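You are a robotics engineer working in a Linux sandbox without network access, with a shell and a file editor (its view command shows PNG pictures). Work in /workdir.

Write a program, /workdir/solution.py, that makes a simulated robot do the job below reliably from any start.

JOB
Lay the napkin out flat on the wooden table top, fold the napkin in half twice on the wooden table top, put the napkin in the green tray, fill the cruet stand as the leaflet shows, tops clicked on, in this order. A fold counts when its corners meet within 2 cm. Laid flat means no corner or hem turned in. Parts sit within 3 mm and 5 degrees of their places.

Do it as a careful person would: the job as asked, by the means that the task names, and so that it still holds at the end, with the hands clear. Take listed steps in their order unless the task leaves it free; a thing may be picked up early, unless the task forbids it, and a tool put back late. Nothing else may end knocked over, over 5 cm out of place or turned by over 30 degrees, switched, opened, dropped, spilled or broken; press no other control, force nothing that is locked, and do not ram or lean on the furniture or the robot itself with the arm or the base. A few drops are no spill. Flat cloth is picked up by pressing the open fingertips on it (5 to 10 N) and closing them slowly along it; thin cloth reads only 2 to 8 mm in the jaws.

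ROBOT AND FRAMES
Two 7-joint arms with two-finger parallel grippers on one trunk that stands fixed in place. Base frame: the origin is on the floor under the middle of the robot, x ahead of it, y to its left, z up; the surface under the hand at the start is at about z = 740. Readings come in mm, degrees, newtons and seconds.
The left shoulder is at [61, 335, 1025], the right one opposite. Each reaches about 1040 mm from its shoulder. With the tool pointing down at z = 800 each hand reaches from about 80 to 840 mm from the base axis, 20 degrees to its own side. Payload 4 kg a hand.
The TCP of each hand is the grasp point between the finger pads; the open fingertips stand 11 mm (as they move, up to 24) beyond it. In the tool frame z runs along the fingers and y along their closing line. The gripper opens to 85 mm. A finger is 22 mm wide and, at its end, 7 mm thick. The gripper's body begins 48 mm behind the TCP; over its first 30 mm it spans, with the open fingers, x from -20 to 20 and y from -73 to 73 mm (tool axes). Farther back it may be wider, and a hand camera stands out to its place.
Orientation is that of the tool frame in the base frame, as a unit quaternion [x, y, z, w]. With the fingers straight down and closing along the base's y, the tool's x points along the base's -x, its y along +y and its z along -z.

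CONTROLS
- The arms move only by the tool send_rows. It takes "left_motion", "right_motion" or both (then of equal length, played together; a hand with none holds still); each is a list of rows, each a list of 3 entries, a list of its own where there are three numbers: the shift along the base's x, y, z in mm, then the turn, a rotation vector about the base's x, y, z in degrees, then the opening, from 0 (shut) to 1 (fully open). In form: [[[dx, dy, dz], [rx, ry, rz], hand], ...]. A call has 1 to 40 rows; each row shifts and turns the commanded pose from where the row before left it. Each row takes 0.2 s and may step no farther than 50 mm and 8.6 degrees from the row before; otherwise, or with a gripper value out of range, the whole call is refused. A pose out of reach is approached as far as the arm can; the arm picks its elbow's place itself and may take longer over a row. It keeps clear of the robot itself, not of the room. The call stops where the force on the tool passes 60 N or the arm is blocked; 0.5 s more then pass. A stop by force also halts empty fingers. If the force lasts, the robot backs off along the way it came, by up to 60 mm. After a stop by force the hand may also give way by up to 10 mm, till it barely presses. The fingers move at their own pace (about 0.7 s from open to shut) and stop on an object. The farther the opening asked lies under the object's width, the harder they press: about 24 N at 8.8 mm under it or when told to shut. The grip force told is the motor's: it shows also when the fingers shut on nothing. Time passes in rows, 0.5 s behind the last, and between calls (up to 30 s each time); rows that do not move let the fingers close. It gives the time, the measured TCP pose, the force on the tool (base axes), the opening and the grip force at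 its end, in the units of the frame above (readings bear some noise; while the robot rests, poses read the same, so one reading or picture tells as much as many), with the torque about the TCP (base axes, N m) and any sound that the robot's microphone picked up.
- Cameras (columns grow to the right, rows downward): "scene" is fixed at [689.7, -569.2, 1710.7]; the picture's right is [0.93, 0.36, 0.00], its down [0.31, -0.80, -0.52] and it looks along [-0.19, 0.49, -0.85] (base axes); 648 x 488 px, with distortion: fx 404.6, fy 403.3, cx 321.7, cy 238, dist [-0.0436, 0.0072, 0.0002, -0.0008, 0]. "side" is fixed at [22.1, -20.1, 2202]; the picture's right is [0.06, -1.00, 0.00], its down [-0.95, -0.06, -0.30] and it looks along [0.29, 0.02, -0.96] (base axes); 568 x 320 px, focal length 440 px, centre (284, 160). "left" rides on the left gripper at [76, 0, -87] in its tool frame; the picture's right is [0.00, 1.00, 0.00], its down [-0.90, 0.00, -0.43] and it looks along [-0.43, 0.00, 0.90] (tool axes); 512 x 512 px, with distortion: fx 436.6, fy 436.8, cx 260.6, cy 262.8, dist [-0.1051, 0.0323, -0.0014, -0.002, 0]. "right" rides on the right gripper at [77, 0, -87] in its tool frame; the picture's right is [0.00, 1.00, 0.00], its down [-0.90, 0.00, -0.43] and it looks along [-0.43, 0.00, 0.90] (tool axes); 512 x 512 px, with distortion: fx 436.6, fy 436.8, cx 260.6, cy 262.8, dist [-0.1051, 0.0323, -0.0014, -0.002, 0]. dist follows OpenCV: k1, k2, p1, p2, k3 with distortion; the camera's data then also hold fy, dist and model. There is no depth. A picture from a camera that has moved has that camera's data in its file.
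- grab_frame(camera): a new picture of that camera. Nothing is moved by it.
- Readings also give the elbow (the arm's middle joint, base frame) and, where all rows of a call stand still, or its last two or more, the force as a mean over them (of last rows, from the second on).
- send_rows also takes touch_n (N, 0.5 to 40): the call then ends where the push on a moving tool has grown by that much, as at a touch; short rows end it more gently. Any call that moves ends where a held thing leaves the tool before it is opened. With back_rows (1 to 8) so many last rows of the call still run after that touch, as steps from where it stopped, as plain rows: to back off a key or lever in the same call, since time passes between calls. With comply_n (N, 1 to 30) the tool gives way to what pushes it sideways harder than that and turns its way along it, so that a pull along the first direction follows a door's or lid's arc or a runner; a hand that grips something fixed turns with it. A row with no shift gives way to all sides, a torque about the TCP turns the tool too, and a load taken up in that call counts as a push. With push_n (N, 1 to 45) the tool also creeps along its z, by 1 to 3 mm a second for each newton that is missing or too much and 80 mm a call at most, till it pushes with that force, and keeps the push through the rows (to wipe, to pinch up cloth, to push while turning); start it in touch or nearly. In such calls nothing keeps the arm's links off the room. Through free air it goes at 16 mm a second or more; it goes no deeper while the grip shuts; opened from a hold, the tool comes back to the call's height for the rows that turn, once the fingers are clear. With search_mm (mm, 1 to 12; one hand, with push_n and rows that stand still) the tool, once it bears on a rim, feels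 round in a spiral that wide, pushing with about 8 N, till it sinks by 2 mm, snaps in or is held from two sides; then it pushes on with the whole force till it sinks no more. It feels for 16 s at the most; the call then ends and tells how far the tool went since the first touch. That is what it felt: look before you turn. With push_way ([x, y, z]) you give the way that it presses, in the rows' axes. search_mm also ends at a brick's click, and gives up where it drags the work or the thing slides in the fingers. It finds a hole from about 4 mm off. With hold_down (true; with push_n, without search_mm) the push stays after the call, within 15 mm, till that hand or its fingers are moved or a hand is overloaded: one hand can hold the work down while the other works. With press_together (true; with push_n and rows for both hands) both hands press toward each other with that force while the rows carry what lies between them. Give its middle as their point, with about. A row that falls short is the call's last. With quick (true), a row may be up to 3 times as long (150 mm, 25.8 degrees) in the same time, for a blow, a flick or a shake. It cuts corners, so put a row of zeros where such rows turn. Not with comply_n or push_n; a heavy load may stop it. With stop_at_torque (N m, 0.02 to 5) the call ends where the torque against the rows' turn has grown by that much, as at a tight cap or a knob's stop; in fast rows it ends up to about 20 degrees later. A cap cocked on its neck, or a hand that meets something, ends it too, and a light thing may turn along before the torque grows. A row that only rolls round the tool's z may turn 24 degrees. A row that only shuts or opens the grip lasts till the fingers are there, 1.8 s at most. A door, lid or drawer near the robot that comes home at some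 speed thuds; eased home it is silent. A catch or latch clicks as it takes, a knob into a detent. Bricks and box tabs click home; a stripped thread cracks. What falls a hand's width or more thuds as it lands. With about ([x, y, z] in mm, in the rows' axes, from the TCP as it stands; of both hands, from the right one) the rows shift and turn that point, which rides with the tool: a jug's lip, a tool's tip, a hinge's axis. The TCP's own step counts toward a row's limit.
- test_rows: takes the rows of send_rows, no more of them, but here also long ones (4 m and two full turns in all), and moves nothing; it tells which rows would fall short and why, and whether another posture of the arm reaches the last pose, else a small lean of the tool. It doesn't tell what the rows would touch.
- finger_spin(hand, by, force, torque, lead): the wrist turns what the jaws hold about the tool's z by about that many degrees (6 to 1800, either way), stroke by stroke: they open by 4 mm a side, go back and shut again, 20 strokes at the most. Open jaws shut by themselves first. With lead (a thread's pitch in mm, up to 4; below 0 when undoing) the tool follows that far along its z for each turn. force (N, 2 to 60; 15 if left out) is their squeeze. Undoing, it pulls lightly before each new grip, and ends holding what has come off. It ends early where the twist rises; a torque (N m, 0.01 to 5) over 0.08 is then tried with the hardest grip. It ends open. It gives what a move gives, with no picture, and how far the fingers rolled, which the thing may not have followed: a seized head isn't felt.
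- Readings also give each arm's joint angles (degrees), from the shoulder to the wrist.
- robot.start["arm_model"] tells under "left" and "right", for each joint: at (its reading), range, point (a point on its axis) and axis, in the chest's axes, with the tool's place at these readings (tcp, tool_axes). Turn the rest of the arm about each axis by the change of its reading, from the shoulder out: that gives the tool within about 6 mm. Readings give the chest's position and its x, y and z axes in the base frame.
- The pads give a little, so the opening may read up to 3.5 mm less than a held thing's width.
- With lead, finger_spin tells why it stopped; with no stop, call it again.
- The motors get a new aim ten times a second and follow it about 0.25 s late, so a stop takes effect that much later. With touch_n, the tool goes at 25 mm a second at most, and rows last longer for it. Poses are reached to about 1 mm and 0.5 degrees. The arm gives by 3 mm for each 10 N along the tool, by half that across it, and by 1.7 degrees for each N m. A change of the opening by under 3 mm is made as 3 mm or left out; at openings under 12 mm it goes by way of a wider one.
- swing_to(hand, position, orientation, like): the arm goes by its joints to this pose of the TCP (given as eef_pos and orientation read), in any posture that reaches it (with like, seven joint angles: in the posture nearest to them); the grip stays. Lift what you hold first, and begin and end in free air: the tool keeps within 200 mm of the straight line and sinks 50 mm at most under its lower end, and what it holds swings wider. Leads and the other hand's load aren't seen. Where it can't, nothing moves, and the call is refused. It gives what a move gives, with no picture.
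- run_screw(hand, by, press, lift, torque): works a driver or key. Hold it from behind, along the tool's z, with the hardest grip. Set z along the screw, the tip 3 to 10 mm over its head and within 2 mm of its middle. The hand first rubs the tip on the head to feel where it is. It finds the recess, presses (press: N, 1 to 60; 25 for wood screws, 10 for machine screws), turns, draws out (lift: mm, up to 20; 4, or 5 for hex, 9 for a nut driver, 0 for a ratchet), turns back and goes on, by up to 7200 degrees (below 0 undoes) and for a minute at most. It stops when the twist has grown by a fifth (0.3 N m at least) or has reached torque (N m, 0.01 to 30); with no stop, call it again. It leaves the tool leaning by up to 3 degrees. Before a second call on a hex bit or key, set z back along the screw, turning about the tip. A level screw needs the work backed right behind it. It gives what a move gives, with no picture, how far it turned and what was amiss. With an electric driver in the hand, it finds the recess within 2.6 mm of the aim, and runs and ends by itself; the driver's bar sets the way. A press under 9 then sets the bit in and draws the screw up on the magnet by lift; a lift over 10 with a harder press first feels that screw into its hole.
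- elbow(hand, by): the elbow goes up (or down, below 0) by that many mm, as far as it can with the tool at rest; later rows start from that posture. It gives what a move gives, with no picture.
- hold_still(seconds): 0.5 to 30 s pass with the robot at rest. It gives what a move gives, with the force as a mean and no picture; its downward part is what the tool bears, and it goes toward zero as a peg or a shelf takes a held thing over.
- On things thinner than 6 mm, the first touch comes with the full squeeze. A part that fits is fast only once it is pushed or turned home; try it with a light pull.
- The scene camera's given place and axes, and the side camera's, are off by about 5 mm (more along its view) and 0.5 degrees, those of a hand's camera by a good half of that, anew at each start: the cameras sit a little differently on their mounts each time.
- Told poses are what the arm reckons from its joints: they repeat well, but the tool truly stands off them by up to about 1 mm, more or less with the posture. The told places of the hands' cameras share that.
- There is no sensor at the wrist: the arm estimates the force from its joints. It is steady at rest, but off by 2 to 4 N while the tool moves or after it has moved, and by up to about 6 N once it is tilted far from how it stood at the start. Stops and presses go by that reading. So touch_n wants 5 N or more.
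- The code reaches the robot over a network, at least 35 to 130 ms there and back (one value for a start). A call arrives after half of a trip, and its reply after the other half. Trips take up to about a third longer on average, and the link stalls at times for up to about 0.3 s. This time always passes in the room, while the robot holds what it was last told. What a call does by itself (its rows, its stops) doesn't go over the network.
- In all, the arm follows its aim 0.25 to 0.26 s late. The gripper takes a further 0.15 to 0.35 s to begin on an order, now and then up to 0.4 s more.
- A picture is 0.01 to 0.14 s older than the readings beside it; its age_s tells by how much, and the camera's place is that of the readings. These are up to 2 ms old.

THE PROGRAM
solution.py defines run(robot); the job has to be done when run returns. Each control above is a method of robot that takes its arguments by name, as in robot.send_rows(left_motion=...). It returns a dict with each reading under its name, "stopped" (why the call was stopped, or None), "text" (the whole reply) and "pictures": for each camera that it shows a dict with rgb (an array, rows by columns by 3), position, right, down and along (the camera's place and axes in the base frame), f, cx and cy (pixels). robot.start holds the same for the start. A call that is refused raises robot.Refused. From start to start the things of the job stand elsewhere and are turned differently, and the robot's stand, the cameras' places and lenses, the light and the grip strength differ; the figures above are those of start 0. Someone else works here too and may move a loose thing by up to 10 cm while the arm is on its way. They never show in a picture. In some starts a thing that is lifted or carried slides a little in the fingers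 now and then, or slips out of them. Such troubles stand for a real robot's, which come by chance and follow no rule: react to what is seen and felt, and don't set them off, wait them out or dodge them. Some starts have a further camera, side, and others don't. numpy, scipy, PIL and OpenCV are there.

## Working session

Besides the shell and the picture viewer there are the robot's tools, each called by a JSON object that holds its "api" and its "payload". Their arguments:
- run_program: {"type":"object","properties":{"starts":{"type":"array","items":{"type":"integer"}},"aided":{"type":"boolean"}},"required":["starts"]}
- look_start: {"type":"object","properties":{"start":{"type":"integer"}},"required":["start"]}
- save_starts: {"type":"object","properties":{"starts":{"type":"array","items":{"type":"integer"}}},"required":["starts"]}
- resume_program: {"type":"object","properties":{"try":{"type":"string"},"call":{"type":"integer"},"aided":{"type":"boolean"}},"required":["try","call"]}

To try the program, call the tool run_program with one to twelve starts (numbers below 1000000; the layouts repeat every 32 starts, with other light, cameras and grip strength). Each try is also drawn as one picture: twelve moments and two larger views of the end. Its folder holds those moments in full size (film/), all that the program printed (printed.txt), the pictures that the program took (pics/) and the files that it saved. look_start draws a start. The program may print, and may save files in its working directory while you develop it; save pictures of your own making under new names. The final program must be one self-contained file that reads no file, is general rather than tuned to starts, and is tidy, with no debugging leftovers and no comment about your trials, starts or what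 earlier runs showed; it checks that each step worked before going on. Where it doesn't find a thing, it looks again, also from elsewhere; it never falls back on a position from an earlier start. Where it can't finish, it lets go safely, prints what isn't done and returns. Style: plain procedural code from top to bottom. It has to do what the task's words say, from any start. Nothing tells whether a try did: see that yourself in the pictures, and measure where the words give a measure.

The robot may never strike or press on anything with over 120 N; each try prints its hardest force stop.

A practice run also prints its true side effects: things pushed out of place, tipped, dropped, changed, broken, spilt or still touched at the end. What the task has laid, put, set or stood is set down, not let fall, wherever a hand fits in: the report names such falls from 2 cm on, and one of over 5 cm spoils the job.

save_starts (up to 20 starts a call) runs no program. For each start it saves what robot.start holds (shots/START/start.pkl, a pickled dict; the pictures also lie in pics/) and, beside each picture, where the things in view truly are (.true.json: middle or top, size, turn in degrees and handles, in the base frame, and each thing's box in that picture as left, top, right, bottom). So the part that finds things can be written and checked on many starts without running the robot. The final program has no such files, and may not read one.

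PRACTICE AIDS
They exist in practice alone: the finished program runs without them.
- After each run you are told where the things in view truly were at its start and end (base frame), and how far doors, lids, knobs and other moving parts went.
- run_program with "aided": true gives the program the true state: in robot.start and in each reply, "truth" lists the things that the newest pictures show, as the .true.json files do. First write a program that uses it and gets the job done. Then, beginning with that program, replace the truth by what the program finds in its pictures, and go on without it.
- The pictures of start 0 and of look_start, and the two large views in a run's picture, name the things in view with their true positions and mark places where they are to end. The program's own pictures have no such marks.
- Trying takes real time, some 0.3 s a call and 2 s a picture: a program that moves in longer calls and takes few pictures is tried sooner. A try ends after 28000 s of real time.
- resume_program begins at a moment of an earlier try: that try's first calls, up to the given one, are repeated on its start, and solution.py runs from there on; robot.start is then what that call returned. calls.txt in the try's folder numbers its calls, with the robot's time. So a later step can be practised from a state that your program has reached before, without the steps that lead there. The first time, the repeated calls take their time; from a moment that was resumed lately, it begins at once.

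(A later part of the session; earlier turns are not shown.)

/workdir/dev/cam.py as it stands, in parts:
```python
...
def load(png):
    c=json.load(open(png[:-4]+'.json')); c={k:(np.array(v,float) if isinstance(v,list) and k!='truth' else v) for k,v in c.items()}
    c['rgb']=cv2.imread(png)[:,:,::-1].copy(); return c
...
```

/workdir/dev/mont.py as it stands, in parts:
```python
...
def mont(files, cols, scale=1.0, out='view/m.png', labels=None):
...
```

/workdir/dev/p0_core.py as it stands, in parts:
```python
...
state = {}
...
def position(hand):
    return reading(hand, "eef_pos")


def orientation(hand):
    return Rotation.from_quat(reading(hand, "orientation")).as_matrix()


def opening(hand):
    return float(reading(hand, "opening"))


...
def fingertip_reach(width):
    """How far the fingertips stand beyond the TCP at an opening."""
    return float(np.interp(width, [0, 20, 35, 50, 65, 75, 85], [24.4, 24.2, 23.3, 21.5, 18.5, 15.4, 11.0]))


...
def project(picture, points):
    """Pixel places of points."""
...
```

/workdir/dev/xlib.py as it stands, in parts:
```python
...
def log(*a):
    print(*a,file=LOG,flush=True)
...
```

```bash
cd /workdir; cat dev/xlib.py dev/x3.py dev/data.py dev/cam.py dev/truth.py dev/mont.py dev/build.sh; ls runs/020_start0
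```

```text
import time, json, pickle
LOG=open('log.txt','w')
def log(*a):
    print(*a,file=LOG,flush=True)
def rd(*hs):
    r=state['reply']
    for h in hs: log(f"  {h[0]} t={r['clock']} p={r[h+'_eef_pos']} F={r[h+'_contact_force']} o={r[h+'_opening']} g={r[h+'_gripper_force']} st={(r['stopped'] or '')[:60]}")
def things(name,r=None):
    return [t for t in (r or state['reply']).get('truth') or [] if t['name']==name]
def xlook(cam,tag=''):
    r=state['robot'].grab_frame(camera=cam); n=things('napkin',r)
    state['n']=state.get('n',0)+1
    p=r['pictures'][cam]; name=f"x{state['n']:02d}_{cam}"
    cv2.imwrite(name+'.png',p['rgb'][:,:,::-1]); json.dump({k:(v.tolist() if hasattr(v,'tolist') else v) for k,v in p.items() if k!='rgb'}|{'truth':r.get('truth')},open(name+'.json','w'))
    log(name,tag,{k:n[0][k] for k in('own_corners','lies_open','top_z')} if n else None)
    return np.array(n[0]['own_corners']) if n else None
def xinit(robot):
    state.update(robot=robot,reply=robot.start,grip={h:(85.0 if robot.start[h+'_opening']>80 else 0.0 if robot.start[h+'_opening']<9 else robot.start[h+'_opening']) for h in HANDS})
TN={'cruet stand':'stand','white serving board':'board','green tray':'tray','cruet leaflet':'leaflet'}
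def absorb(truth):
    for t in truth or []:
        n=t['name']
        if 'centre' not in t: continue
        c=np.array(t['centre'])
        if n=='cruet leaflet':
            yaw=t['yaw']+90; state['leaflet']={'foot':at_height(c[:2]-direction(yaw)*96,740),'yaw':yaw}
        elif n in TN: state[TN[n]]={'foot':c-UP*t['size'][2]/2,'yaw':t['yaw']+90}
        elif n in KINDS or n in('pourer','shaker top'):
            if n not in KINDS:
                names=[k for k in KINDS if KINDS[k]==n.split()[-1]]
                d=[distance(state[k]['foot'],c) if k in state else 25 for k in names]
                n=names[int(np.argmin(d))]
            state[n]={'foot':c-UP*(t['size'][2]/2 if t['tilt']<45 else 20),'axis':UP,'tilt':t['tilt'],'c':c}
def see(hand,tag):
    r=state['robot'].grab_frame(camera=hand); state['n']=state.get('n',0)+1
    p=r['pictures'][hand]; name=f"x{state['n']:02d}_{tag.replace(' ','-')}"
    cv2.imwrite(name+'.png',p['rgb'][:,:,::-1]); json.dump({k:(v.tolist() if hasattr(v,'tolist') else v) for k,v in p.items() if k!='rgb'}|{'truth':r.get('truth'),'tcp':position(hand).tolist(),'axes':orientation(hand).tolist(),'opening':opening(hand)},open(name+'.json','w'))
    absorb(r.get('truth')); return r.get('truth')
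H='right'
def say(tag): 
    r=state['reply']; rd(H); t=r['text']; extra=[l for l in t.split('\n') if not l.startswith(('left_','right_','clock','chest'))]
    log('   ',tag,' | '.join(extra)[:330])
def best_yaw(point,width,ignore,yaws=None):
    out=[]
    for yaw in (np.arange(-180,180,15.) if yaws is None else yaws):
        lean=lean_to_reach(H,point+UP*60); A=tool_axes(yaw,lean)
        if not comfortable(H,point,A) or np.linalg.norm(lean)>0: continue
        out.append((min(hand_room([(point+UP*k,A) for k in(0,30,60)],width,ignore),14)-abs(wrap(yaw-bearing(H,point)))/40,yaw))
    return max(out) if out else None
def close_look(c,yaw,tag):
    p=at_height(c[:2]+direction(yaw)*40,935); A=tool_axes(yaw,lean_to_reach(H,p)*1.0)
    travel(H,p,A); return see(H,tag)
def stand_move():
    st=state['stand']; c=st['foot']; _,yaw=best_yaw(c+UP*45,85,['stand'],st['yaw']+45+np.arange(4)*90)
    close_look(c,yaw,'stand'); c=state['stand']['foot']; A=tool_axes(yaw)
    follow(route([{H:(c+UP*90,A)},{H:(c+UP*42,A)}],35)); move(H,c+UP*31,speed=5,touch_n=8); say('stand down')
    set_grip([H],[0]); say('stand grip'); hold=position(H)[2]-c[2]
    shift([H],UP*15,8); say('up15'); T=see(H,'standup'); log([t['centre'] for t in T if t['name']=='cruet stand'])
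    b=state['board']['foot']; spot=free_spot(c,80,['stand'],lambda g:b[1]+115-g[:,1])
    load=np.array([(x,y,hold-13,16) for x in np.arange(-90,91,15) for y in np.arange(-90,91,15) if abs(x)+abs(y)<=80],float)
    if travel(H,spot+UP*(hold+15),A,20,['stand'],load): say('lost'); 
    say('over'); shift([H],-UP*25,4,touch_n=6); say('set'); held=position(H)
    set_grip([H],[62]); shift([H],UP*60); state['grip'][H]=85
    close_look(held,yaw,'stand2'); log('stand by hand',held,yaw,state['stand'])
def well(k):
    st=state['stand']; return at_height(st['foot'][:2]+direction(st['yaw']+45+90*k)*34*2**.5,st['foot'][2]+6)
def pick(name):
    kind=KINDS[name]; w=2*radius_of(name); hold=TIP_HEIGHT[kind]+fingertip_reach(w); f=state[name]['foot']
    y=best_yaw(f+UP*hold,w+26,[name])
    close_look(f,y[1] if y else bearing(H,f),name)
    f=state[name]['foot']; y=best_yaw(f+UP*hold,w+26,[name])
    if y is None or state[name]['tilt']>3: log('skip',name); return None
    A=tool_axes(y[1]); state['grip'][H]=w+26; log('pick',name,y)
    follow(route([{H:(at_height(f,930),A)},{H:(f+UP*(hold+25),A)}],40)); move(H,f+UP*hold,speed=8); say('down')
    set_grip([H],[0]); say('grip'); return position(H)[2]-f[2]
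def load_of(name,hold):
    return np.array([(0,0,hold-z,r) for r,lo,hi in SHAPES[KINDS[name]] for z in np.linspace(lo+min(r,hi-lo)*.5,hi,4)],float)
def over(name,hold,target,k,tag):
    st=state['stand']; out=st['yaw']+45+90*k
    _,yaw=best_yaw(target+UP*hold,60,[name,'stand']+state.get('under',[]),out+np.array([0,180,90,-90,30,-30]))
    A=tool_axes(yaw); ign=[name]
    travel(H,at_height(target[:2]-direction(yaw)*30,max(950,target[2]+hold+70)),A,35,ign,load_of(name,hold)); see(H,tag); return A
def release(name):
    set_grip([H],[2*radius_of(name)+14]); shift([H],UP*50)
def run(robot):
    xinit(robot); absorb(robot.start['truth']); t0=time.time(); rng=np.random.default_rng(int(robot.start['left_eef_pos'][0]*10))
    follow(path_to({'left':(np.array([450,200,1200.]),tool_axes(60)),'right':(np.array([450,-450,1200.]),tool_axes(-60))}))
    follow(path_to({'left':looking_down(np.array([530,130,1400.])),'right':looking_down(np.array([530,-500,1400.]))}))
    see('left','overL'); see('right','overR'); b=state['board']['foot']
    follow(path_to({'left':looking_down(np.array([b[0]-20,b[1]+520,1230.])),'right':looking_down(np.array([b[0]+40,b[1]-220,1230.]))})); see('right','mid'); see('left','tray')
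    follow(path_to({'left':(np.array([350,400,1100.]),tool_axes(0)),'right':looking_down(np.array([b[0]+40,b[1]+120,1230.]))})); see('right','mid')
    move(H,*looking_down(np.array([b[0]+10,b[1]+280,1150.]))); see(H,'napkin')
    stand_move(); done={}
    for k,name in ((0,'oil cruet'),(3,'vinegar cruet'),(1,'cheese shaker'),(2,'chili shaker')):
        state['grip'][H]=85; hold=pick(name)
        if hold is None: continue
        A=over(name,hold,well(k),k,'carry'); err=np.r_[direction(rng.uniform(0,360))*k,0]; t=well(k)+err; log('insert',name,'err',err.round(1),'seat z',t[2]+hold)
        follow(route([{H:(t+UP*(hold+60),A)},{H:(t+UP*(hold+26),A)}],30)); move(H,t+UP*(hold-4),speed=5,touch_n=7); say('plain')
        if position(H)[2]>t[2]+hold+3:
            set_grip([H],[0]*5,push_n=10,search_mm=5); say('search')
        release(name); state[name]['foot']=well(k); done[name]=k
    for name,on in (('first top','cheese shaker'),('second top','chili shaker')):
        state['grip'][H]=85
        if on not in done: close_look(state[name]['foot'],bearing(H,state[name]['foot']),name); continue
        hold=pick(name)
        if hold is None: continue
        k=done[on]; state['under']=[on]; A=over(name,hold,well(k)+UP*64,k,'carry'); err=np.r_[direction(rng.uniform(0,360))*(k-1)*2.5,0]; t=state[on]['foot']+UP*72+err; log('cap',name,'err',err.round(1),'rim z',t[2]+hold)
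        follow(route([{H:(t+UP*(hold+40),A)},{H:(t+UP*(hold+6),A)}],30)); move(H,t+UP*(hold-16),speed=4,touch_n=7); say('plain')
        if position(H)[2]>t[2]+hold-2: set_grip([H],[0]*5,push_n=12,search_mm=5); say('search')
        set_grip([H],[0]*8,push_n=28); say('push')
        release(name); state[name]['foot']=t-UP*8; T=see(H,'capped'); log([(q['name'],q['centre'],q['tilt']) for q in T if 'shaker' in q['name']])
    state['grip'][H]=85
    for name in('first pourer','second pourer'): close_look(state[name]['c'],bearing(H,state[name]['c'])+rng.uniform(-60,60),name)
    T=close_look(state['stand']['foot'],0,'end'); log([(q['name'],q.get('centre'),q.get('tilt'),q.get('yaw')) for q in T if 'cruet' in q['name'] or 'shaker' in q['name']]); log('real',time.time()-t0)
import glob,json,numpy as np,cv2
from cam import load
def pics(run,tag=''):
    out=[]
    for f in sorted(glob.glob(f'/workdir/runs/{run}/x*{tag}*.png')):
        c=load(f); c['file']=f; out.append(c)
    return out
RUNS=sorted({p.split('/')[-1] for p in glob.glob('/workdir/runs/020_*')})
def thing(c,name): return [t for t in c['truth'] or [] if t['name']==name]
import numpy as np, cv2, json
def load(png):
    c=json.load(open(png[:-4]+'.json')); c={k:(np.array(v,float) if isinstance(v,list) and k!='truth' else v) for k,v in c.items()}
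    c['rgb']=cv2.imread(png)[:,:,::-1].copy(); return c
def project(c,P):
    d=np.asarray(P,float)-c['position']; z=d@c['along']; x=d@c['right']/z; y=d@c['down']/z
    k1,k2,p1,p2,k3=c.get('dist',np.zeros(5)); r=x*x+y*y; s=1+r*(k1+r*(k2+r*k3))
    return np.stack([c['cx']+c['f']*(x*s+2*p1*x*y+p2*(r+2*x*x)),c['cy']+c.get('fy',c['f'])*(y*s+p1*(r+2*y*y)+2*p2*x*y)],-1)
def ortho(c,centre,half,z,mm):
    n=int(2*half/mm); g=(np.arange(n)-(n-1)/2)*mm
    X,Y=np.meshgrid(centre[0]-g,centre[1]-g,indexing='ij')
    uv=project(c,np.stack([X,Y,np.full_like(X,z)],-1)).astype(np.float32)
    return cv2.remap(c['rgb'],uv[...,0],uv[...,1],cv2.INTER_CUBIC)
import json,glob,numpy as np
def truth(s):
    out=[]
    for f in sorted(glob.glob(f'/workdir/shots/{s%32}/pics/*.true.json')):
        for t in json.load(open(f))['things']:
            c=t.get('centre',t.get('top'))
            if not any(o['name']==t['name'] and o.get('centre',o.get('top'))==c for o in out): out.append(t)
    return out
import sys, cv2, numpy as np
def mont(files, cols, scale=1.0, out='view/m.png', labels=None):
    ims=[]
    for i,f in enumerate(files):
        im=cv2.imread(f) if isinstance(f,str) else f.copy()
        if im is None: im=np.zeros((100,100,3),np.uint8)
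        if scale!=1: im=cv2.resize(im,None,fx=scale,fy=scale,interpolation=cv2.INTER_AREA if scale<1 else cv2.INTER_CUBIC)
        lab=labels[i] if labels else (f[-32:] if isinstance(f,str) else str(i))
        cv2.putText(im,str(lab),(3,14),0,0.45,(0,255,255),1)
        ims.append(im)
    h=max(i.shape[0] for i in ims); w=max(i.shape[1] for i in ims)
    rows=(len(ims)+cols-1)//cols
    M=np.zeros((rows*h,cols*w,3),np.uint8)
    for i,im in enumerate(ims):
        M[(i//cols)*h:(i//cols)*h+im.shape[0],(i%cols)*w:(i%cols)*w+im.shape[1]]=im
    cv2.imwrite(out,M)
if __name__=='__main__':
    mont(sys.argv[4:],int(sys.argv[2]),float(sys.argv[3]),sys.argv[1])
#!/bin/bash
# build.sh [experiment]: assembles solution.py
cd /workdir
if [ -n "$1" ]; then cat dev/p[0-8]*.py dev/xlib.py dev/$1.py > solution.py; else cat dev/p[0-9]*.py > solution.py; fi
python3 -m py_compile solution.py && wc -l solution.py
calls.txt
film
film.png
log.txt
pics
printed.txt
solution.py
x01_overL.json
x01_overL.png
x02_overR.json
x02_overR.png
x03_mid.json
x03_mid.png
x04_tray.json
x04_tray.png
x05_mid.json
x05_mid.png
x06_napkin.json
x06_napkin.png
x07_stand.json
x07_stand.png
x08_standup.json
x08_standup.png
x09_stand2.json
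x09_stand2.png
x10_oil-cruet.json
x10_oil-cruet.png
x11_carry.json
x11_carry.png
x12_vinegar-cruet.json
x12_vinegar-cruet.png
x13_cheese-shaker.json
x13_cheese-shaker.png
x14_carry.json
x14_carry.png
x15_chili-shaker.json
x15_chili-shaker.png
x16_carry.json
x16_carry.png
x17_first-top.json
x17_first-top.png
x18_carry.json
x18_carry.png
x19_capped.json
x19_capped.png
x20_second-top.json
x20_second-top.png
x21_carry.json
x21_carry.png
x22_capped.json
x22_capped.png
x23_first-pourer.json
x23_first-pourer.png
x24_second-pourer.json
x24_second-pourer.png
x25_end.json
x25_end.png
```

```bash
cd /workdir; cat dev/xcloth.py; cat runs/020_start0/x00_overL.json | head -c 5000
```

```text
def pinch2(pts,width=38,n=3):
    hs=list(pts)
    for h in hs: state['grip'][h]=width
    follow(path_to({h:(at_height(p[0],900),p[1]) for h,p in pts.items()}))
    follow(path_to({h:(at_height(p[0],771),p[1]) for h,p in pts.items()},30))
    set_grip(hs,[width]*7,push_n=8); rd(*hs)
    set_grip(hs,list(np.linspace(width,0,n+1)[1:]),push_n=7); rd(*hs)
    shift(hs,UP*12,10); rd(*hs)
    assert all(opening(h)>0.7 for h in hs)
def top(c=(420,-60),tag=''):
    follow(path_to({'left':looking_down(np.array([c[0],c[1],1230.])),'right':(np.array([450,-400,1000.]),tool_axes(0))}))
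    return xlook('left',tag)
def stretch():
    steps={h:[(position(h)+[0,s*3*k,0],orientation(h)) for k in range(1,30)] for h,s in(('left',1),('right',-1))}
    follow(steps,touch_n=6); rd(*HANDS); log('span',distance(position('left'),position('right')))
def go(x,z,sp,lean=0,yc=None,span=None):
    P={h:position(h) for h in HANDS}
    yc=(P['left'][1]+P['right'][1])/2 if yc is None else yc; span=span or distance(P['left'],P['right'])
    follow(path_to({h:(np.array([x,yc+s*span/2,z]),tool_axes(0,(lean,0))) for h,s in(('left',1),('right',-1))},sp)); rd(*HANDS)
def unpinch(width,push=4):
    set_grip(HANDS,[0]*4,push_n=push); rd(*HANDS)
    n=3
    send({f'{h}_motion':[[[0,s*width/2/n,0],[0,0,0],width*(k+1)/n/85] for k in range(n)]+[[[0,0,0],[0,0,0],width/85]]*2 for h,s in(('left',1),('right',-1))},push_n=push); rd(*HANDS)
    for h in HANDS: state['grip'][h]=width
def carry(step,sp,z=None):
    follow(path_to({h:(at_height(position(h)[:2]+step,position(h)[2] if z is None else z),orientation(h)) for h in HANDS},sp)); rd(*HANDS)
def pull(force=6):
    e=unit(at_height(position('left')-position('right'),0))
    follow({h:[(position(h)+e*s*2*k,orientation(h)) for k in range(1,12)] for h,s in(('left',1),('right',-1))},touch_n=force); rd(*HANDS); log('span',distance(position('left'),position('right')))
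def away():
    shift(HANDS,UP*120)
    for h in HANDS: state['grip'][h]=85
def tcp_for(xy,axes): return xy-axes[:2,2]*24
def lay(step,z0,z1,n=20):
    P={h:position(h) for h in HANDS}
    follow({h:[(at_height(P[h][:2]+step*t,z1+(z0-z1)*(1-t**1.6)),orientation(h)) for t in np.linspace(0,1,n+1)] for h in HANDS}); rd(*HANDS)cat: runs/020_start0/x00_overL.json: No such file or directory
```

```bash
cd /workdir; python3 dev/mont.py view/m.png 3 1.0 runs/020_start0/x0[1-6]_*.png; python3 - <<'E'
import json
d=json.load(open('/workdir/runs/020_start0/x02_overR.json'))
for k,v in d.items():
    if k!='truth': print(k,v)
for t in d['truth']: print(t)
E
```

```text
position [530.7, -500.3, 1399.4]
right [0.0038, -1.0, 0.0003]
down [-1.0, -0.0038, 0.003]
along [-0.003, -0.0003, -1.0]
f 436.6
cx 260.6
cy 262.8
fy 436.8
dist [-0.1051, 0.0323, -0.0014, -0.002, 0.0]
model radial
age_s 0.018
tcp [499.1, -499.9, 1289.0]
axes [[0.9032773685146446, 0.006289798258916709, 0.42901099515877356], [0.005410665084226953, -0.9999800197005754, 0.0032687769858919112], [0.4290229833384284, -0.0006313774618226429, -0.9032933527541845]]
opening 85.1
{'name': 'napkin', 'centre': [419.0, 5.0, 757.0], 'corners': [[340.0, -84.0, 747.0], [488.0, -89.0, 750.0], [559.0, 19.0, 741.0], [372.0, 92.0, 750.0]], 'top_z': 798.0, 'own_corners': [[390.0, 35.0, 741.0], [473.0, 78.0, 761.0], [559.0, 19.0, 741.0], [340.0, -84.0, 747.0]], 'lies_open': 0.32}
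{'name': 'wooden table top', 'top': [635.0, -135.0, 740.0], 'size': [1280.0, 800.0], 'yaw': -90.0}
{'name': 'napkin tray', 'top': [421.0, 302.0, 745.0], 'size': [210.0, 210.0], 'yaw': -91.0}
{'name': 'cruet stand', 'centre': [383.0, -164.0, 761.0], 'size': [132.0, 132.0, 26.0], 'yaw': 135.0, 'tilt': 0, 'foot_top_z': [748.0, 774.0]}
{'name': 'oil cruet', 'centre': [570.0, -203.0, 802.0], 'size': [45.0, 45.0, 108.0], 'yaw': -18.0, 'tilt': 0, 'foot_top_z': [748.0, 856.0]}
{'name': 'vinegar cruet', 'centre': [731.0, -324.0, 762.0], 'size': [45.0, 45.0, 108.0], 'yaw': 91.0, 'tilt': 90, 'foot_top_z': [731.0, 793.0]}
{'name': 'cheese shaker', 'centre': [594.0, -105.0, 776.0], 'size': [45.0, 45.0, 72.0], 'yaw': -71.0, 'tilt': 0, 'foot_top_z': [740.0, 812.0]}
{'name': 'chili shaker', 'centre': [527.0, -275.0, 784.0], 'size': [45.0, 45.0, 72.0], 'yaw': -90.0, 'tilt': 0, 'foot_top_z': [748.0, 820.0]}
{'name': 'pourer', 'centre': [403.0, -418.0, 750.0], 'size': [26.0, 26.0, 40.0], 'yaw': -135.0, 'tilt': 114, 'foot_top_z': [725.0, 775.0]}
{'name': 'pourer', 'centre': [420.0, -472.0, 753.0], 'size': [26.0, 26.0, 40.0], 'yaw': -115.0, 'tilt': 90, 'foot_top_z': [740.0, 766.0]}
{'name': 'shaker top', 'centre': [510.0, -357.0, 756.0], 'size': [45.0, 45.0, 16.0], 'yaw': -90.0, 'tilt': 0, 'foot_top_z': [748.0, 764.0]}
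{'name': 'shaker top', 'centre': [528.0, -486.0, 748.0], 'size': [45.0, 45.0, 16.0], 'yaw': 5.0, 'tilt': 0, 'foot_top_z': [740.0, 756.0]}
```

View /workdir/view/m.png

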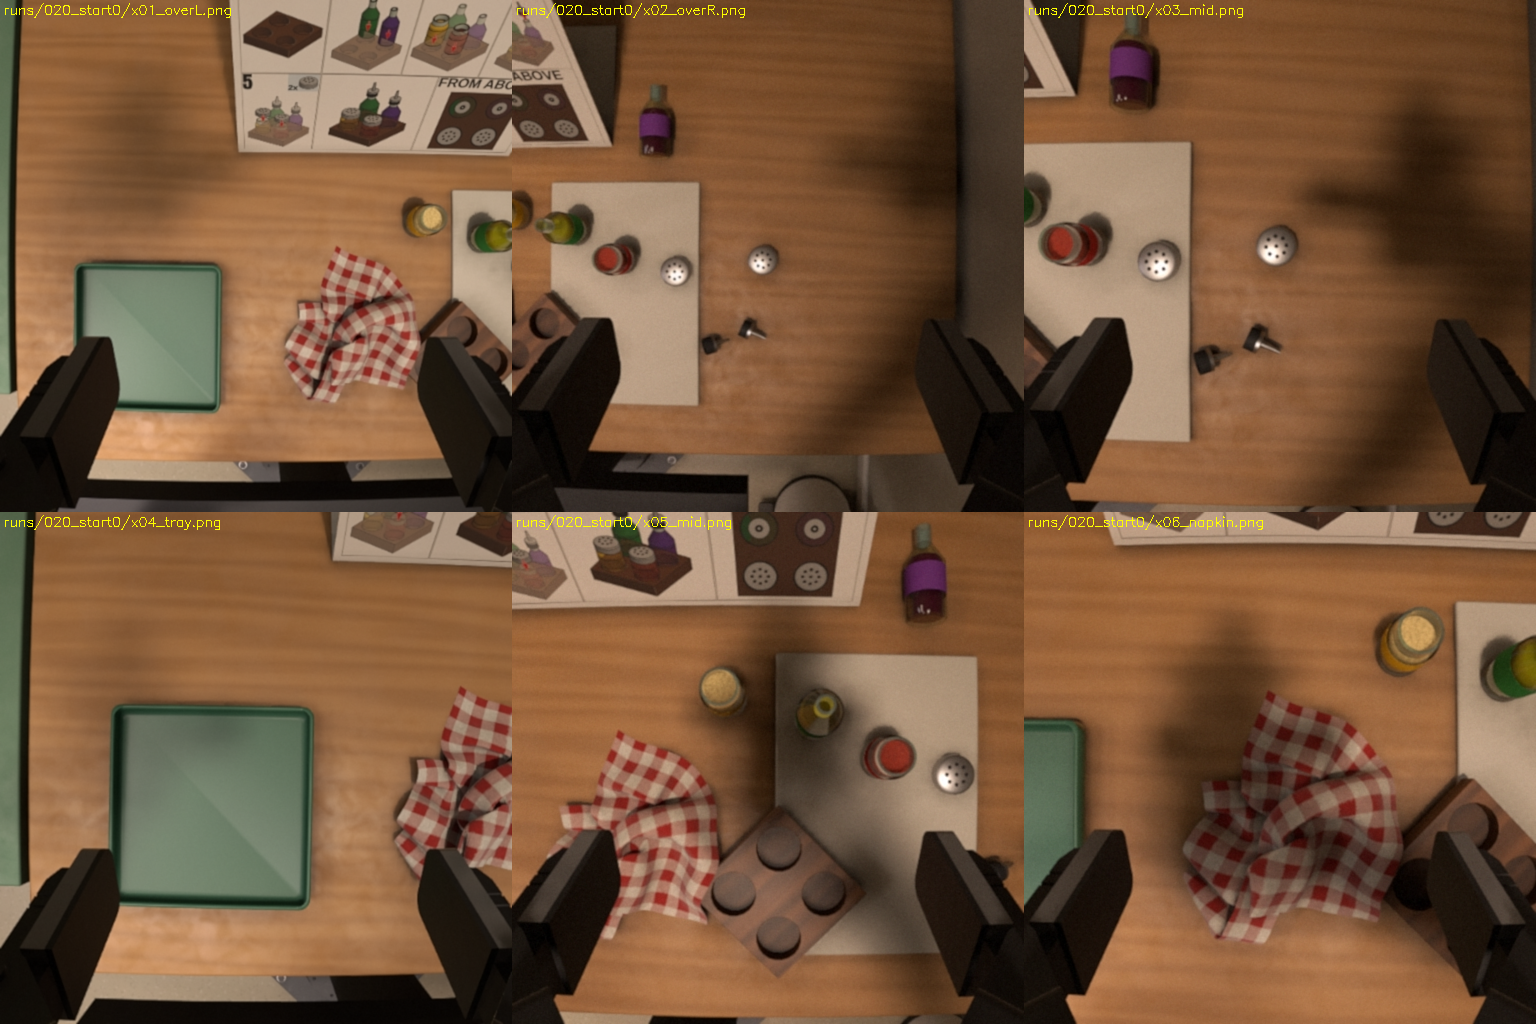

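```bash
cd /workdir; python3 dev/mont.py view/m.png 4 0.8 runs/020_start0/x{07,09,10,11,12,13,15,17,18,23,24,25}_*.png
```

```text
(no output)
```

View /workdir/view/m.png

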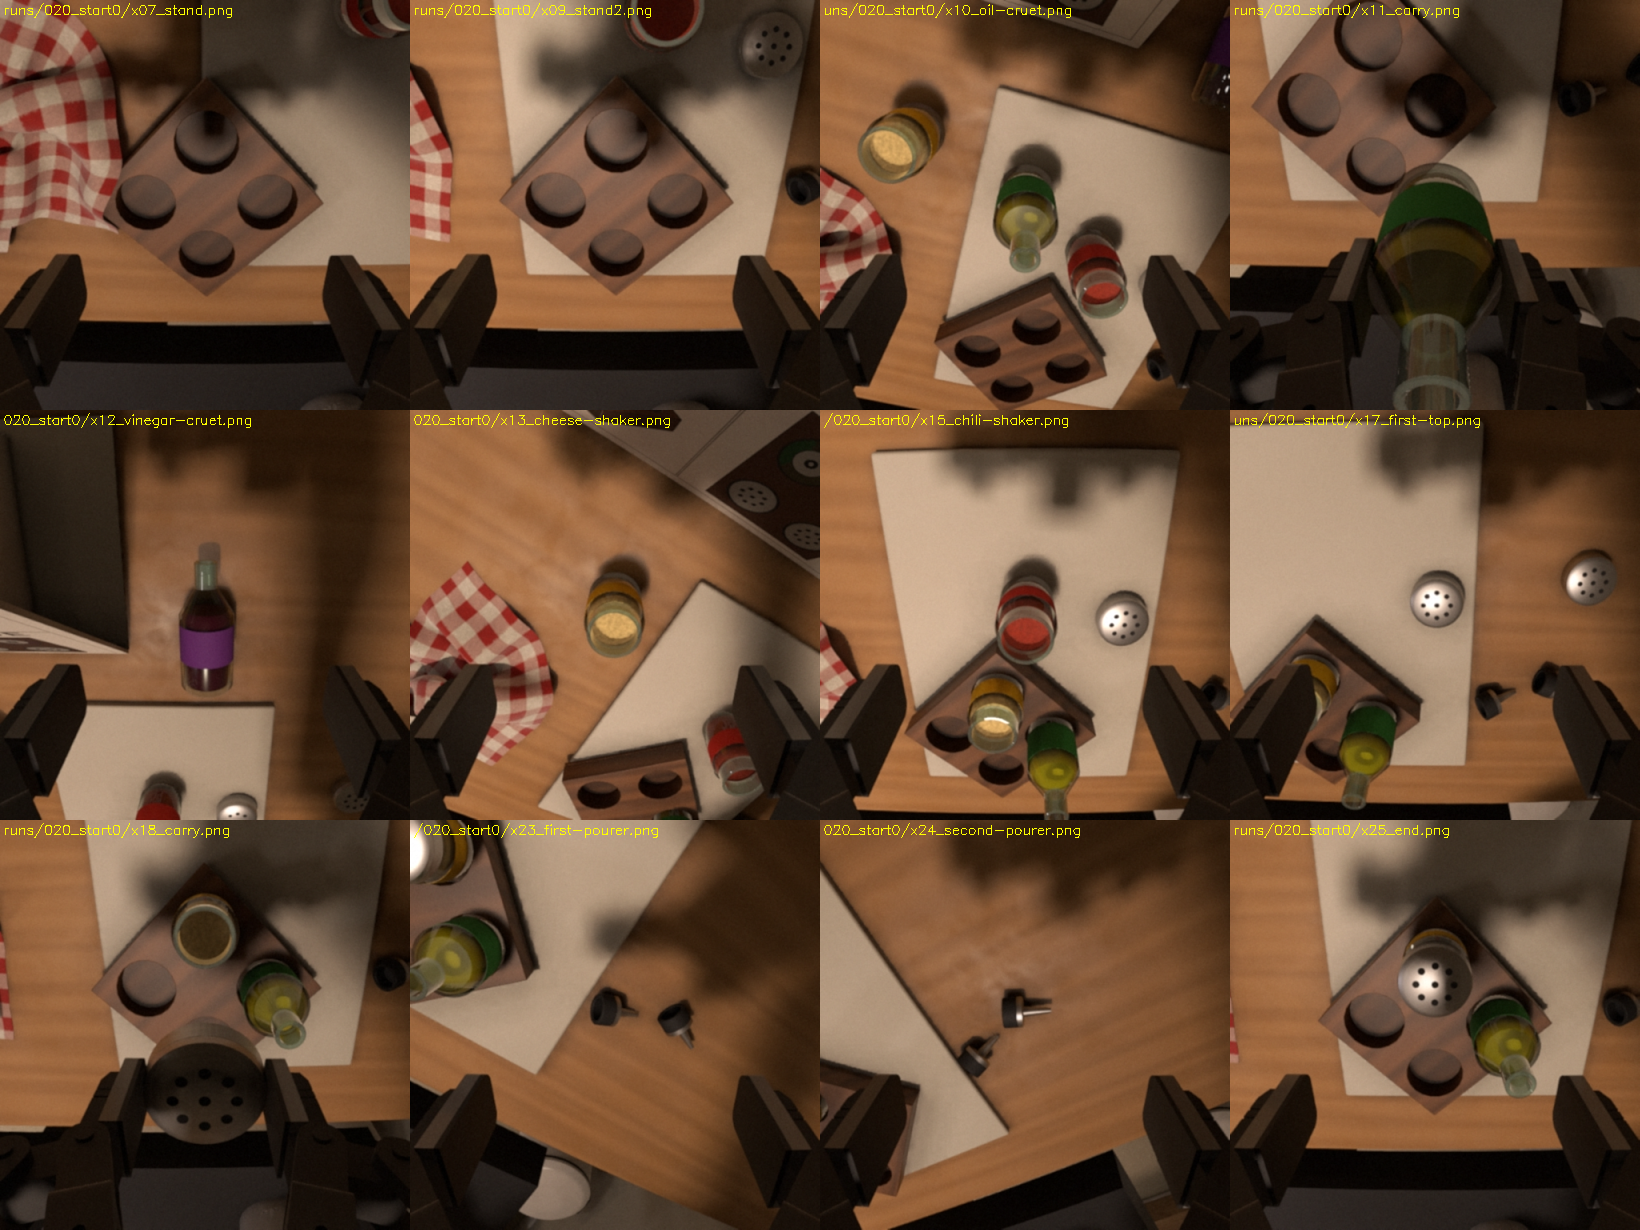

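```bash
cd /workdir; cat > dev/p1_look.py <<'E'


# ---------------------------------------------------------------- pictures

def blurred(layer, sigma):
    return cv2.GaussianBlur(layer, (0, 0), sigma)


def disc(size):
    return cv2.getStructuringElement(cv2.MORPH_ELLIPSE, (int(size) | 1, int(size) | 1))


def edge_field(logs):
    """Edges as vectors at twice their angle, of a length that levels off at one."""
    across, down = (cv2.Sobel(logs, cv2.CV_32F, *order, scale=1 / 8) for order in ((1, 0), (0, 1)))
    field = np.dstack([(down ** 2 - across ** 2).mean(2), (-2 * across * down).mean(2)])
    length = np.linalg.norm(field, axis=2, keepdims=True) + 1e-9
    return field / np.sqrt(length) / (np.sqrt(length) + 0.05)


def finger_mask(picture, point, axes, width):
    mask = np.zeros(picture["rgb"].shape[:2], np.uint8)
    for side in (1, -1):
        corners = [(x, side * (width / 2 + y), fingertip_reach(width) - back)
                   for half, ys, back in ((13, (-2, 10), -2), (14, (-2, 22), 36), (20, (-8, 40), 60))
                   for x in (half, -half) for y in ys]
        outline = cv2.convexHull(project(picture, point + np.array(corners) @ axes.T).astype(np.int32))
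        cv2.fillConvexPoly(mask, outline, 1)
    return mask > 0


def prepared(picture, hand, point, axes, width):
    """Adds to a picture its colours as told from the table's wood, its edges and its dark spots."""
    picture = {key: np.array(value, float) if isinstance(value, list) else value for key, value in picture.items()}
    logs = np.log(blurred(picture["rgb"].astype(np.float32), 0.8) + 6)
    tint = logs[..., :2] - logs[..., 1:]
    picture.update(light=logs.mean(2), edges=edge_field(logs))
    if hand not in state["cameras"]:
        wood = np.linalg.norm(tint - WOOD_TINT, axis=2) < 0.3
        state["cameras"][hand] = {"wood": np.median(tint[wood], axis=0), "shift": mount_shift(picture, point, axes, width)}
    picture["position"] = picture["position"] + axes @ state["cameras"][hand]["shift"]
    picture["tint"] = tint - state["cameras"][hand]["wood"]
    picture["clear"] = (~finger_mask(picture, point, axes, width)).astype(np.float32)
    return picture


WOOD_TINT = np.array([0.40, 0.50])


def look(hand):
    state["reply"] = state["robot"].grab_frame(camera=hand)
    return prepared(state["reply"]["pictures"][hand], hand, position(hand), orientation(hand), opening(hand))


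def sample(layer, pixels):
    """A layer's values at pixel places; zero outside the picture."""
    flat = pixels.reshape(-1, 2).astype(np.float32)
    rows = np.resize(flat, (len(flat) // 1024 + 1, 1024, 2))
    values = cv2.remap(layer, rows, None, cv2.INTER_LINEAR)
    return values.reshape(-1, *layer.shape[2:])[:len(flat)].reshape(*pixels.shape[:-1], *layer.shape[2:])


def edge_match(picture, points, tangents, sigma):
    """How well the picture has edges that run along the tangents at the points."""
    pixels = project(picture, points)
    run = project(picture, points + tangents) - pixels
    angle = 2 * np.arctan2(run[..., 1], run[..., 0])
    field = sample(softened(picture, "edges", sigma), pixels)
    return field[..., 0] * np.cos(angle) + field[..., 1] * np.sin(angle)


def softened(picture, layer, sigma):
    if (layer, sigma) not in picture:
        picture[layer, sigma] = blurred(picture[layer], sigma)
    return picture[layer, sigma]


def best_fit(score, guesses, spread):
    """The values, from the guesses on, that score best, and their score. The pictures sharpen as it goes."""
    random, values, spread = np.random.default_rng(0), np.array(guesses, float), np.array(spread, float)
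    for sigma in (3.0, 3.0, 2.0, 2.0, 1.5, 1.0, 1.0, 1.0, 1.0):
        marks = score(values, sigma)
        best = values[np.argsort(-marks)[:12]]
        values = np.vstack([best, np.repeat(best, 14, axis=0) + random.normal(size=(14 * len(best), len(spread))) * spread])
        spread = spread * 0.66
    return best[0], float(marks.max())


def mount_shift(picture, point, axes, width):
    """How far the camera sits from its told place, in the tool frame, judged by where it sees the fingertips."""
    tip, half = fingertip_reach(width), width / 2
    marks = [((x, half, tip), (1, 0, 0)) for x in np.linspace(-9, 9, 8)]
    marks += [((-11, half, tip - back), (0, 0, 1)) for back in np.linspace(3, 24, 8)]
    marks += [((11, half + y, tip), (0, 1, 0)) for y in np.linspace(1.5, 5.5, 6)]
    points, tangents = np.concatenate([marks, np.array(marks) * [1, -1, 1]]).transpose(1, 0, 2)

    def score(shifts, sigma):
        return edge_match(picture, point + (points - shifts[:, None]) @ axes.T, tangents @ axes.T, sigma).mean(1)

    return best_fit(score, np.mgrid[-7:8:2, -7:8:2, -6:7:3].reshape(3, -1).T, [1.5, 1.5, 2.0])[0]
E
cat > dev/v.py <<'E'
import glob,json,numpy as np,cv2,sys,time
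src=''.join(open(f).read() for f in sorted(glob.glob('/workdir/dev/p[0-8]*.py')))
exec(src,globals())
RUNS=sorted({p.split('/')[-1] for p in glob.glob('/workdir/runs/020_*')},key=lambda r:int(r.split('start')[1]))
def raw(f):
    c=json.load(open(f[:-4]+'.json')); c['rgb']=cv2.imread(f)[:,:,::-1].copy(); return c
def pic(f,hand=None):
    c=raw(f); tr=c.pop('truth',None); hand=hand or c.get('hand') or ('left' if 'overL' in f or 'tray' in f else 'right')
    p=prepared(c,hand,np.array(c['tcp']),np.array(c['axes']),c['opening']); p['truth']=tr or []; p['file']=f; return p
def files(run,tag=''): return sorted(glob.glob(f'/workdir/runs/{run}/x*{tag}*.png'))
def begin(run):
    state.clear(); state['cameras']={}
    return [pic(f) for f in files(run,'over')]
def thing(p,name): return [t for t in p['truth'] if t['name']==name]
def crop(p,centre,half=40,scale=4,marks=(),gain=1.0):
    u,v=project(p,centre); h=int(half); M=np.array([[scale,0,-(u-h)*scale],[0,scale,-(v-h)*scale]],float)
    im=cv2.warpAffine(np.clip(p['rgb'][:,:,::-1]*gain,0,255).astype(np.uint8),M,(2*h*scale,2*h*scale),flags=cv2.INTER_CUBIC)
    for pts,col in marks:
        for q in project(p,np.asarray(pts,float).reshape(-1,3)): cv2.circle(im,tuple(np.round(M@[*q,1]).astype(int).tolist()),1,col,-1)
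    return im
from mont import mont
E
cd dev; python3 - <<'E'
from v import *
ims=[]
for run in RUNS:
    P=begin(run); print(run,{h:(c['shift'].round(1),c['wood'].round(2)) for h,c in state['cameras'].items()})
    if len(ims)<12:
      for p in P[1:]:
        tip,half=11,42.55
        m=[(x,half,tip) for x in np.linspace(-9,9,8)]+[(-11,half,tip-b) for b in np.linspace(3,24,8)]+[(11,half+y,tip) for y in np.linspace(1.5,5.5,6)]
        for s in(1,-1):
            pts=p['tcp']+(np.array(m)*[1,s,1])@p['axes'].T
            ims.append(crop(p,pts[0],65,2,[(pts,(0,255,0))],1.8))
mont(ims,6,1,'../view/m.png')
E
```

```text
020_start0 {'left': (array([ 1. , -0.4,  3.5]), array([0.35, 0.41], dtype=float32)), 'right': (array([-2.3,  0.9, -0.7]), array([0.41, 0.47], dtype=float32))}
020_start1 {'left': (array([ 5.2, -1.4, -6.3]), array([0.36, 0.44], dtype=float32)), 'right': (array([ 0.2,  1.3, -1.7]), array([0.44, 0.51], dtype=float32))}
020_start4 {'left': (array([ 2.6, -0.6,  1.6]), array([0.34, 0.45], dtype=float32)), 'right': (array([ 6.4, -3.5, -3.6]), array([0.37, 0.52], dtype=float32))}
020_start5 {'left': (array([ 4.7, -0.3, -4.9]), array([0.33, 0.4 ], dtype=float32)), 'right': (array([-1.4,  1.1, -0.1]), array([0.38, 0.48], dtype=float32))}
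020_start6 {'left': (array([ 0.5, -0.8, -3.9]), array([0.4 , 0.47], dtype=float32)), 'right': (array([-0.2,  0.9, -3.5]), array([0.39, 0.51], dtype=float32))}
020_start8 {'left': (array([ 1.3, -0.9,  4. ]), array([0.37, 0.45], dtype=float32)), 'right': (array([-1.5,  0.6, -1.4]), array([0.39, 0.5 ], dtype=float32))}
020_start9 {'left': (array([2.6, 3.9, 1.9]), array([0.37, 0.42], dtype=float32)), 'right': (array([-0.5, -2.9, -3.7]), array([0.26, 0.4 ], dtype=float32))}
020_start15 {'left': (array([ 0.5, -1.3,  6.7]), array([0.37, 0.48], dtype=float32)), 'right': (array([ 0.2, -3.3,  3.1]), array([0.42, 0.51], dtype=float32))}
020_start16 {'left': (array([ 4.2,  1.4, -1.1]), array([0.35, 0.43], dtype=float32)), 'right': (array([-1.5,  2.6,  2.1]), array([0.4 , 0.48], dtype=float32))}
020_start17 {'left': (array([1.9, 2.6, 1.8]), array([0.36, 0.41], dtype=float32)), 'right': (array([ 5.1, -1.4,  4.4]), array([0.38, 0.46], dtype=float32))}
020_start20 {'left': (array([-2.6, -3.9,  4.8]), array([0.32, 0.46], dtype=float32)), 'right': (array([ 4. , -2.1, -1.2]), array([0.38, 0.53], dtype=float32))}
020_start26 {'left': (array([-0.2, -0.9, -0.6]), array([0.34, 0.4 ], dtype=float32)), 'right': (array([ 1.9,  2.1, -0.6]), array([0.39, 0.48], dtype=float32))}
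```

View /workdir/view/m.png

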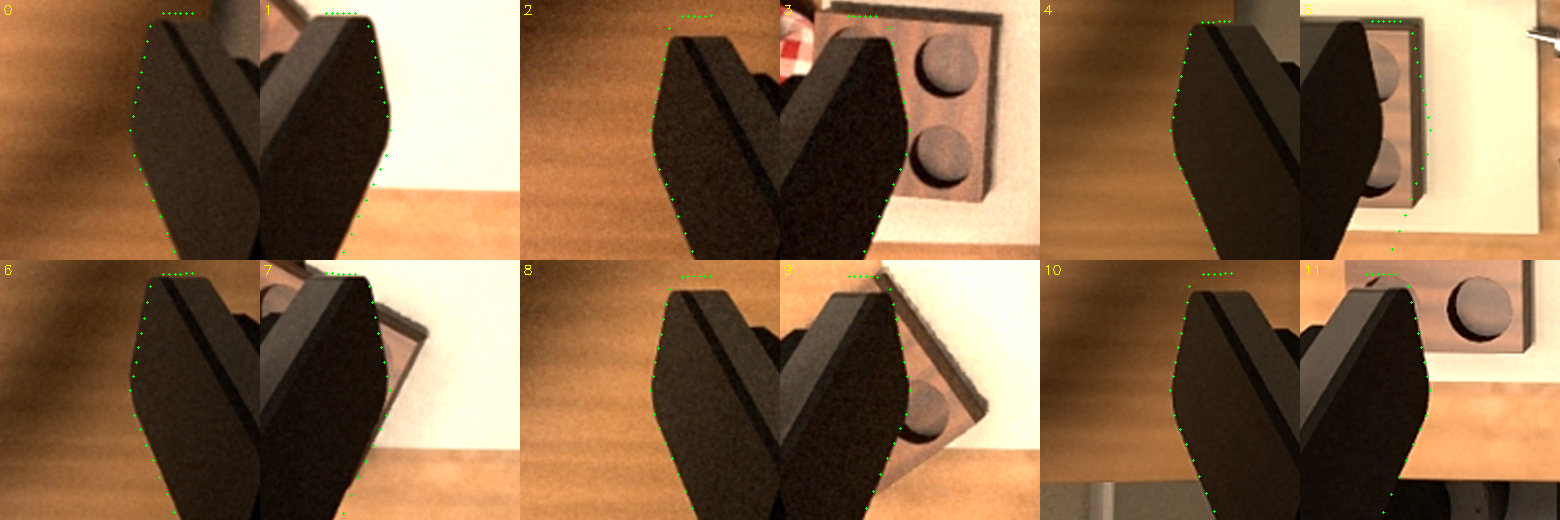

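```bash
cd /workdir/dev; python3 - <<'E'
from v import *
ims=[]
for run,tag,name in [('020_start5','first-top','shaker top'),('020_start8','second-top','shaker top'),('020_start5','cheese','cheese shaker'),('020_start8','chili','chili shaker'),('020_start5','oil','oil cruet'),('020_start8','vinegar','vinegar cruet'),('020_start5','first-pourer','pourer'),('020_start8','second-pourer','pourer'),('020_start17','cheese','cheese shaker'),('020_start17','chili','chili shaker'),('020_start17','oil','oil cruet'),('020_start4','vinegar','vinegar cruet')]:
    begin(run); F=files(run,tag)
    if not F: continue
    p=pic(F[0]); T=thing(p,name); t=min(T,key=lambda t:np.linalg.norm(project(p,t['centre'])-[256,230]))
    print(run,t)
    ims.append(crop(p,t['centre'],*((48,4) if name in('shaker top','pourer') else (96,2)),gain=1.5))
mont(ims,4,1,'../view/m.png')
E
```

```text
020_start5 {'name': 'shaker top', 'centre': [497.0, -386.0, 756.0], 'size': [45.0, 45.0, 16.0], 'yaw': -114.0, 'tilt': 0, 'foot_top_z': [748.0, 764.0]}
020_start8 {'name': 'shaker top', 'centre': [700.0, -451.0, 752.0], 'size': [45.0, 45.0, 16.0], 'yaw': -120.0, 'tilt': 11, 'foot_top_z': [738.0, 766.0]}
020_start5 {'name': 'cheese shaker', 'centre': [586.0, -149.0, 776.0], 'size': [45.0, 45.0, 72.0], 'yaw': 121.0, 'tilt': 0, 'foot_top_z': [740.0, 812.0]}
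020_start8 {'name': 'chili shaker', 'centre': [783.0, -349.0, 776.0], 'size': [45.0, 45.0, 72.0], 'yaw': 75.0, 'tilt': 0, 'foot_top_z': [740.0, 812.0]}
020_start5 {'name': 'oil cruet', 'centre': [599.0, -292.0, 802.0], 'size': [45.0, 45.0, 108.0], 'yaw': -167.0, 'tilt': 0, 'foot_top_z': [748.0, 856.0]}
020_start8 {'name': 'vinegar cruet', 'centre': [640.0, -330.0, 802.0], 'size': [45.0, 45.0, 108.0], 'yaw': 167.0, 'tilt': 0, 'foot_top_z': [748.0, 856.0]}
020_start5 {'name': 'pourer', 'centre': [488.0, -487.0, 753.0], 'size': [26.0, 26.0, 40.0], 'yaw': 5.0, 'tilt': 90, 'foot_top_z': [740.0, 766.0]}
020_start8 {'name': 'pourer', 'centre': [423.0, -418.0, 761.0], 'size': [26.0, 26.0, 40.0], 'yaw': 8.0, 'tilt': 90, 'foot_top_z': [745.0, 776.0]}
020_start17 {'name': 'cheese shaker', 'centre': [477.0, -345.0, 784.0], 'size': [45.0, 45.0, 72.0], 'yaw': -90.0, 'tilt': 0, 'foot_top_z': [748.0, 820.0]}
020_start17 {'name': 'chili shaker', 'centre': [525.0, -594.0, 762.0], 'size': [45.0, 45.0, 72.0], 'yaw': 1.0, 'tilt': 90, 'foot_top_z': [736.0, 789.0]}
020_start17 {'name': 'oil cruet', 'centre': [549.0, -237.0, 762.0], 'size': [45.0, 45.0, 108.0], 'yaw': -2.0, 'tilt': 90, 'foot_top_z': [731.0, 793.0]}
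020_start4 {'name': 'vinegar cruet', 'centre': [464.0, -435.0, 794.0], 'size': [45.0, 45.0, 108.0], 'yaw': -96.0, 'tilt': 0, 'foot_top_z': [740.0, 848.0]}
```

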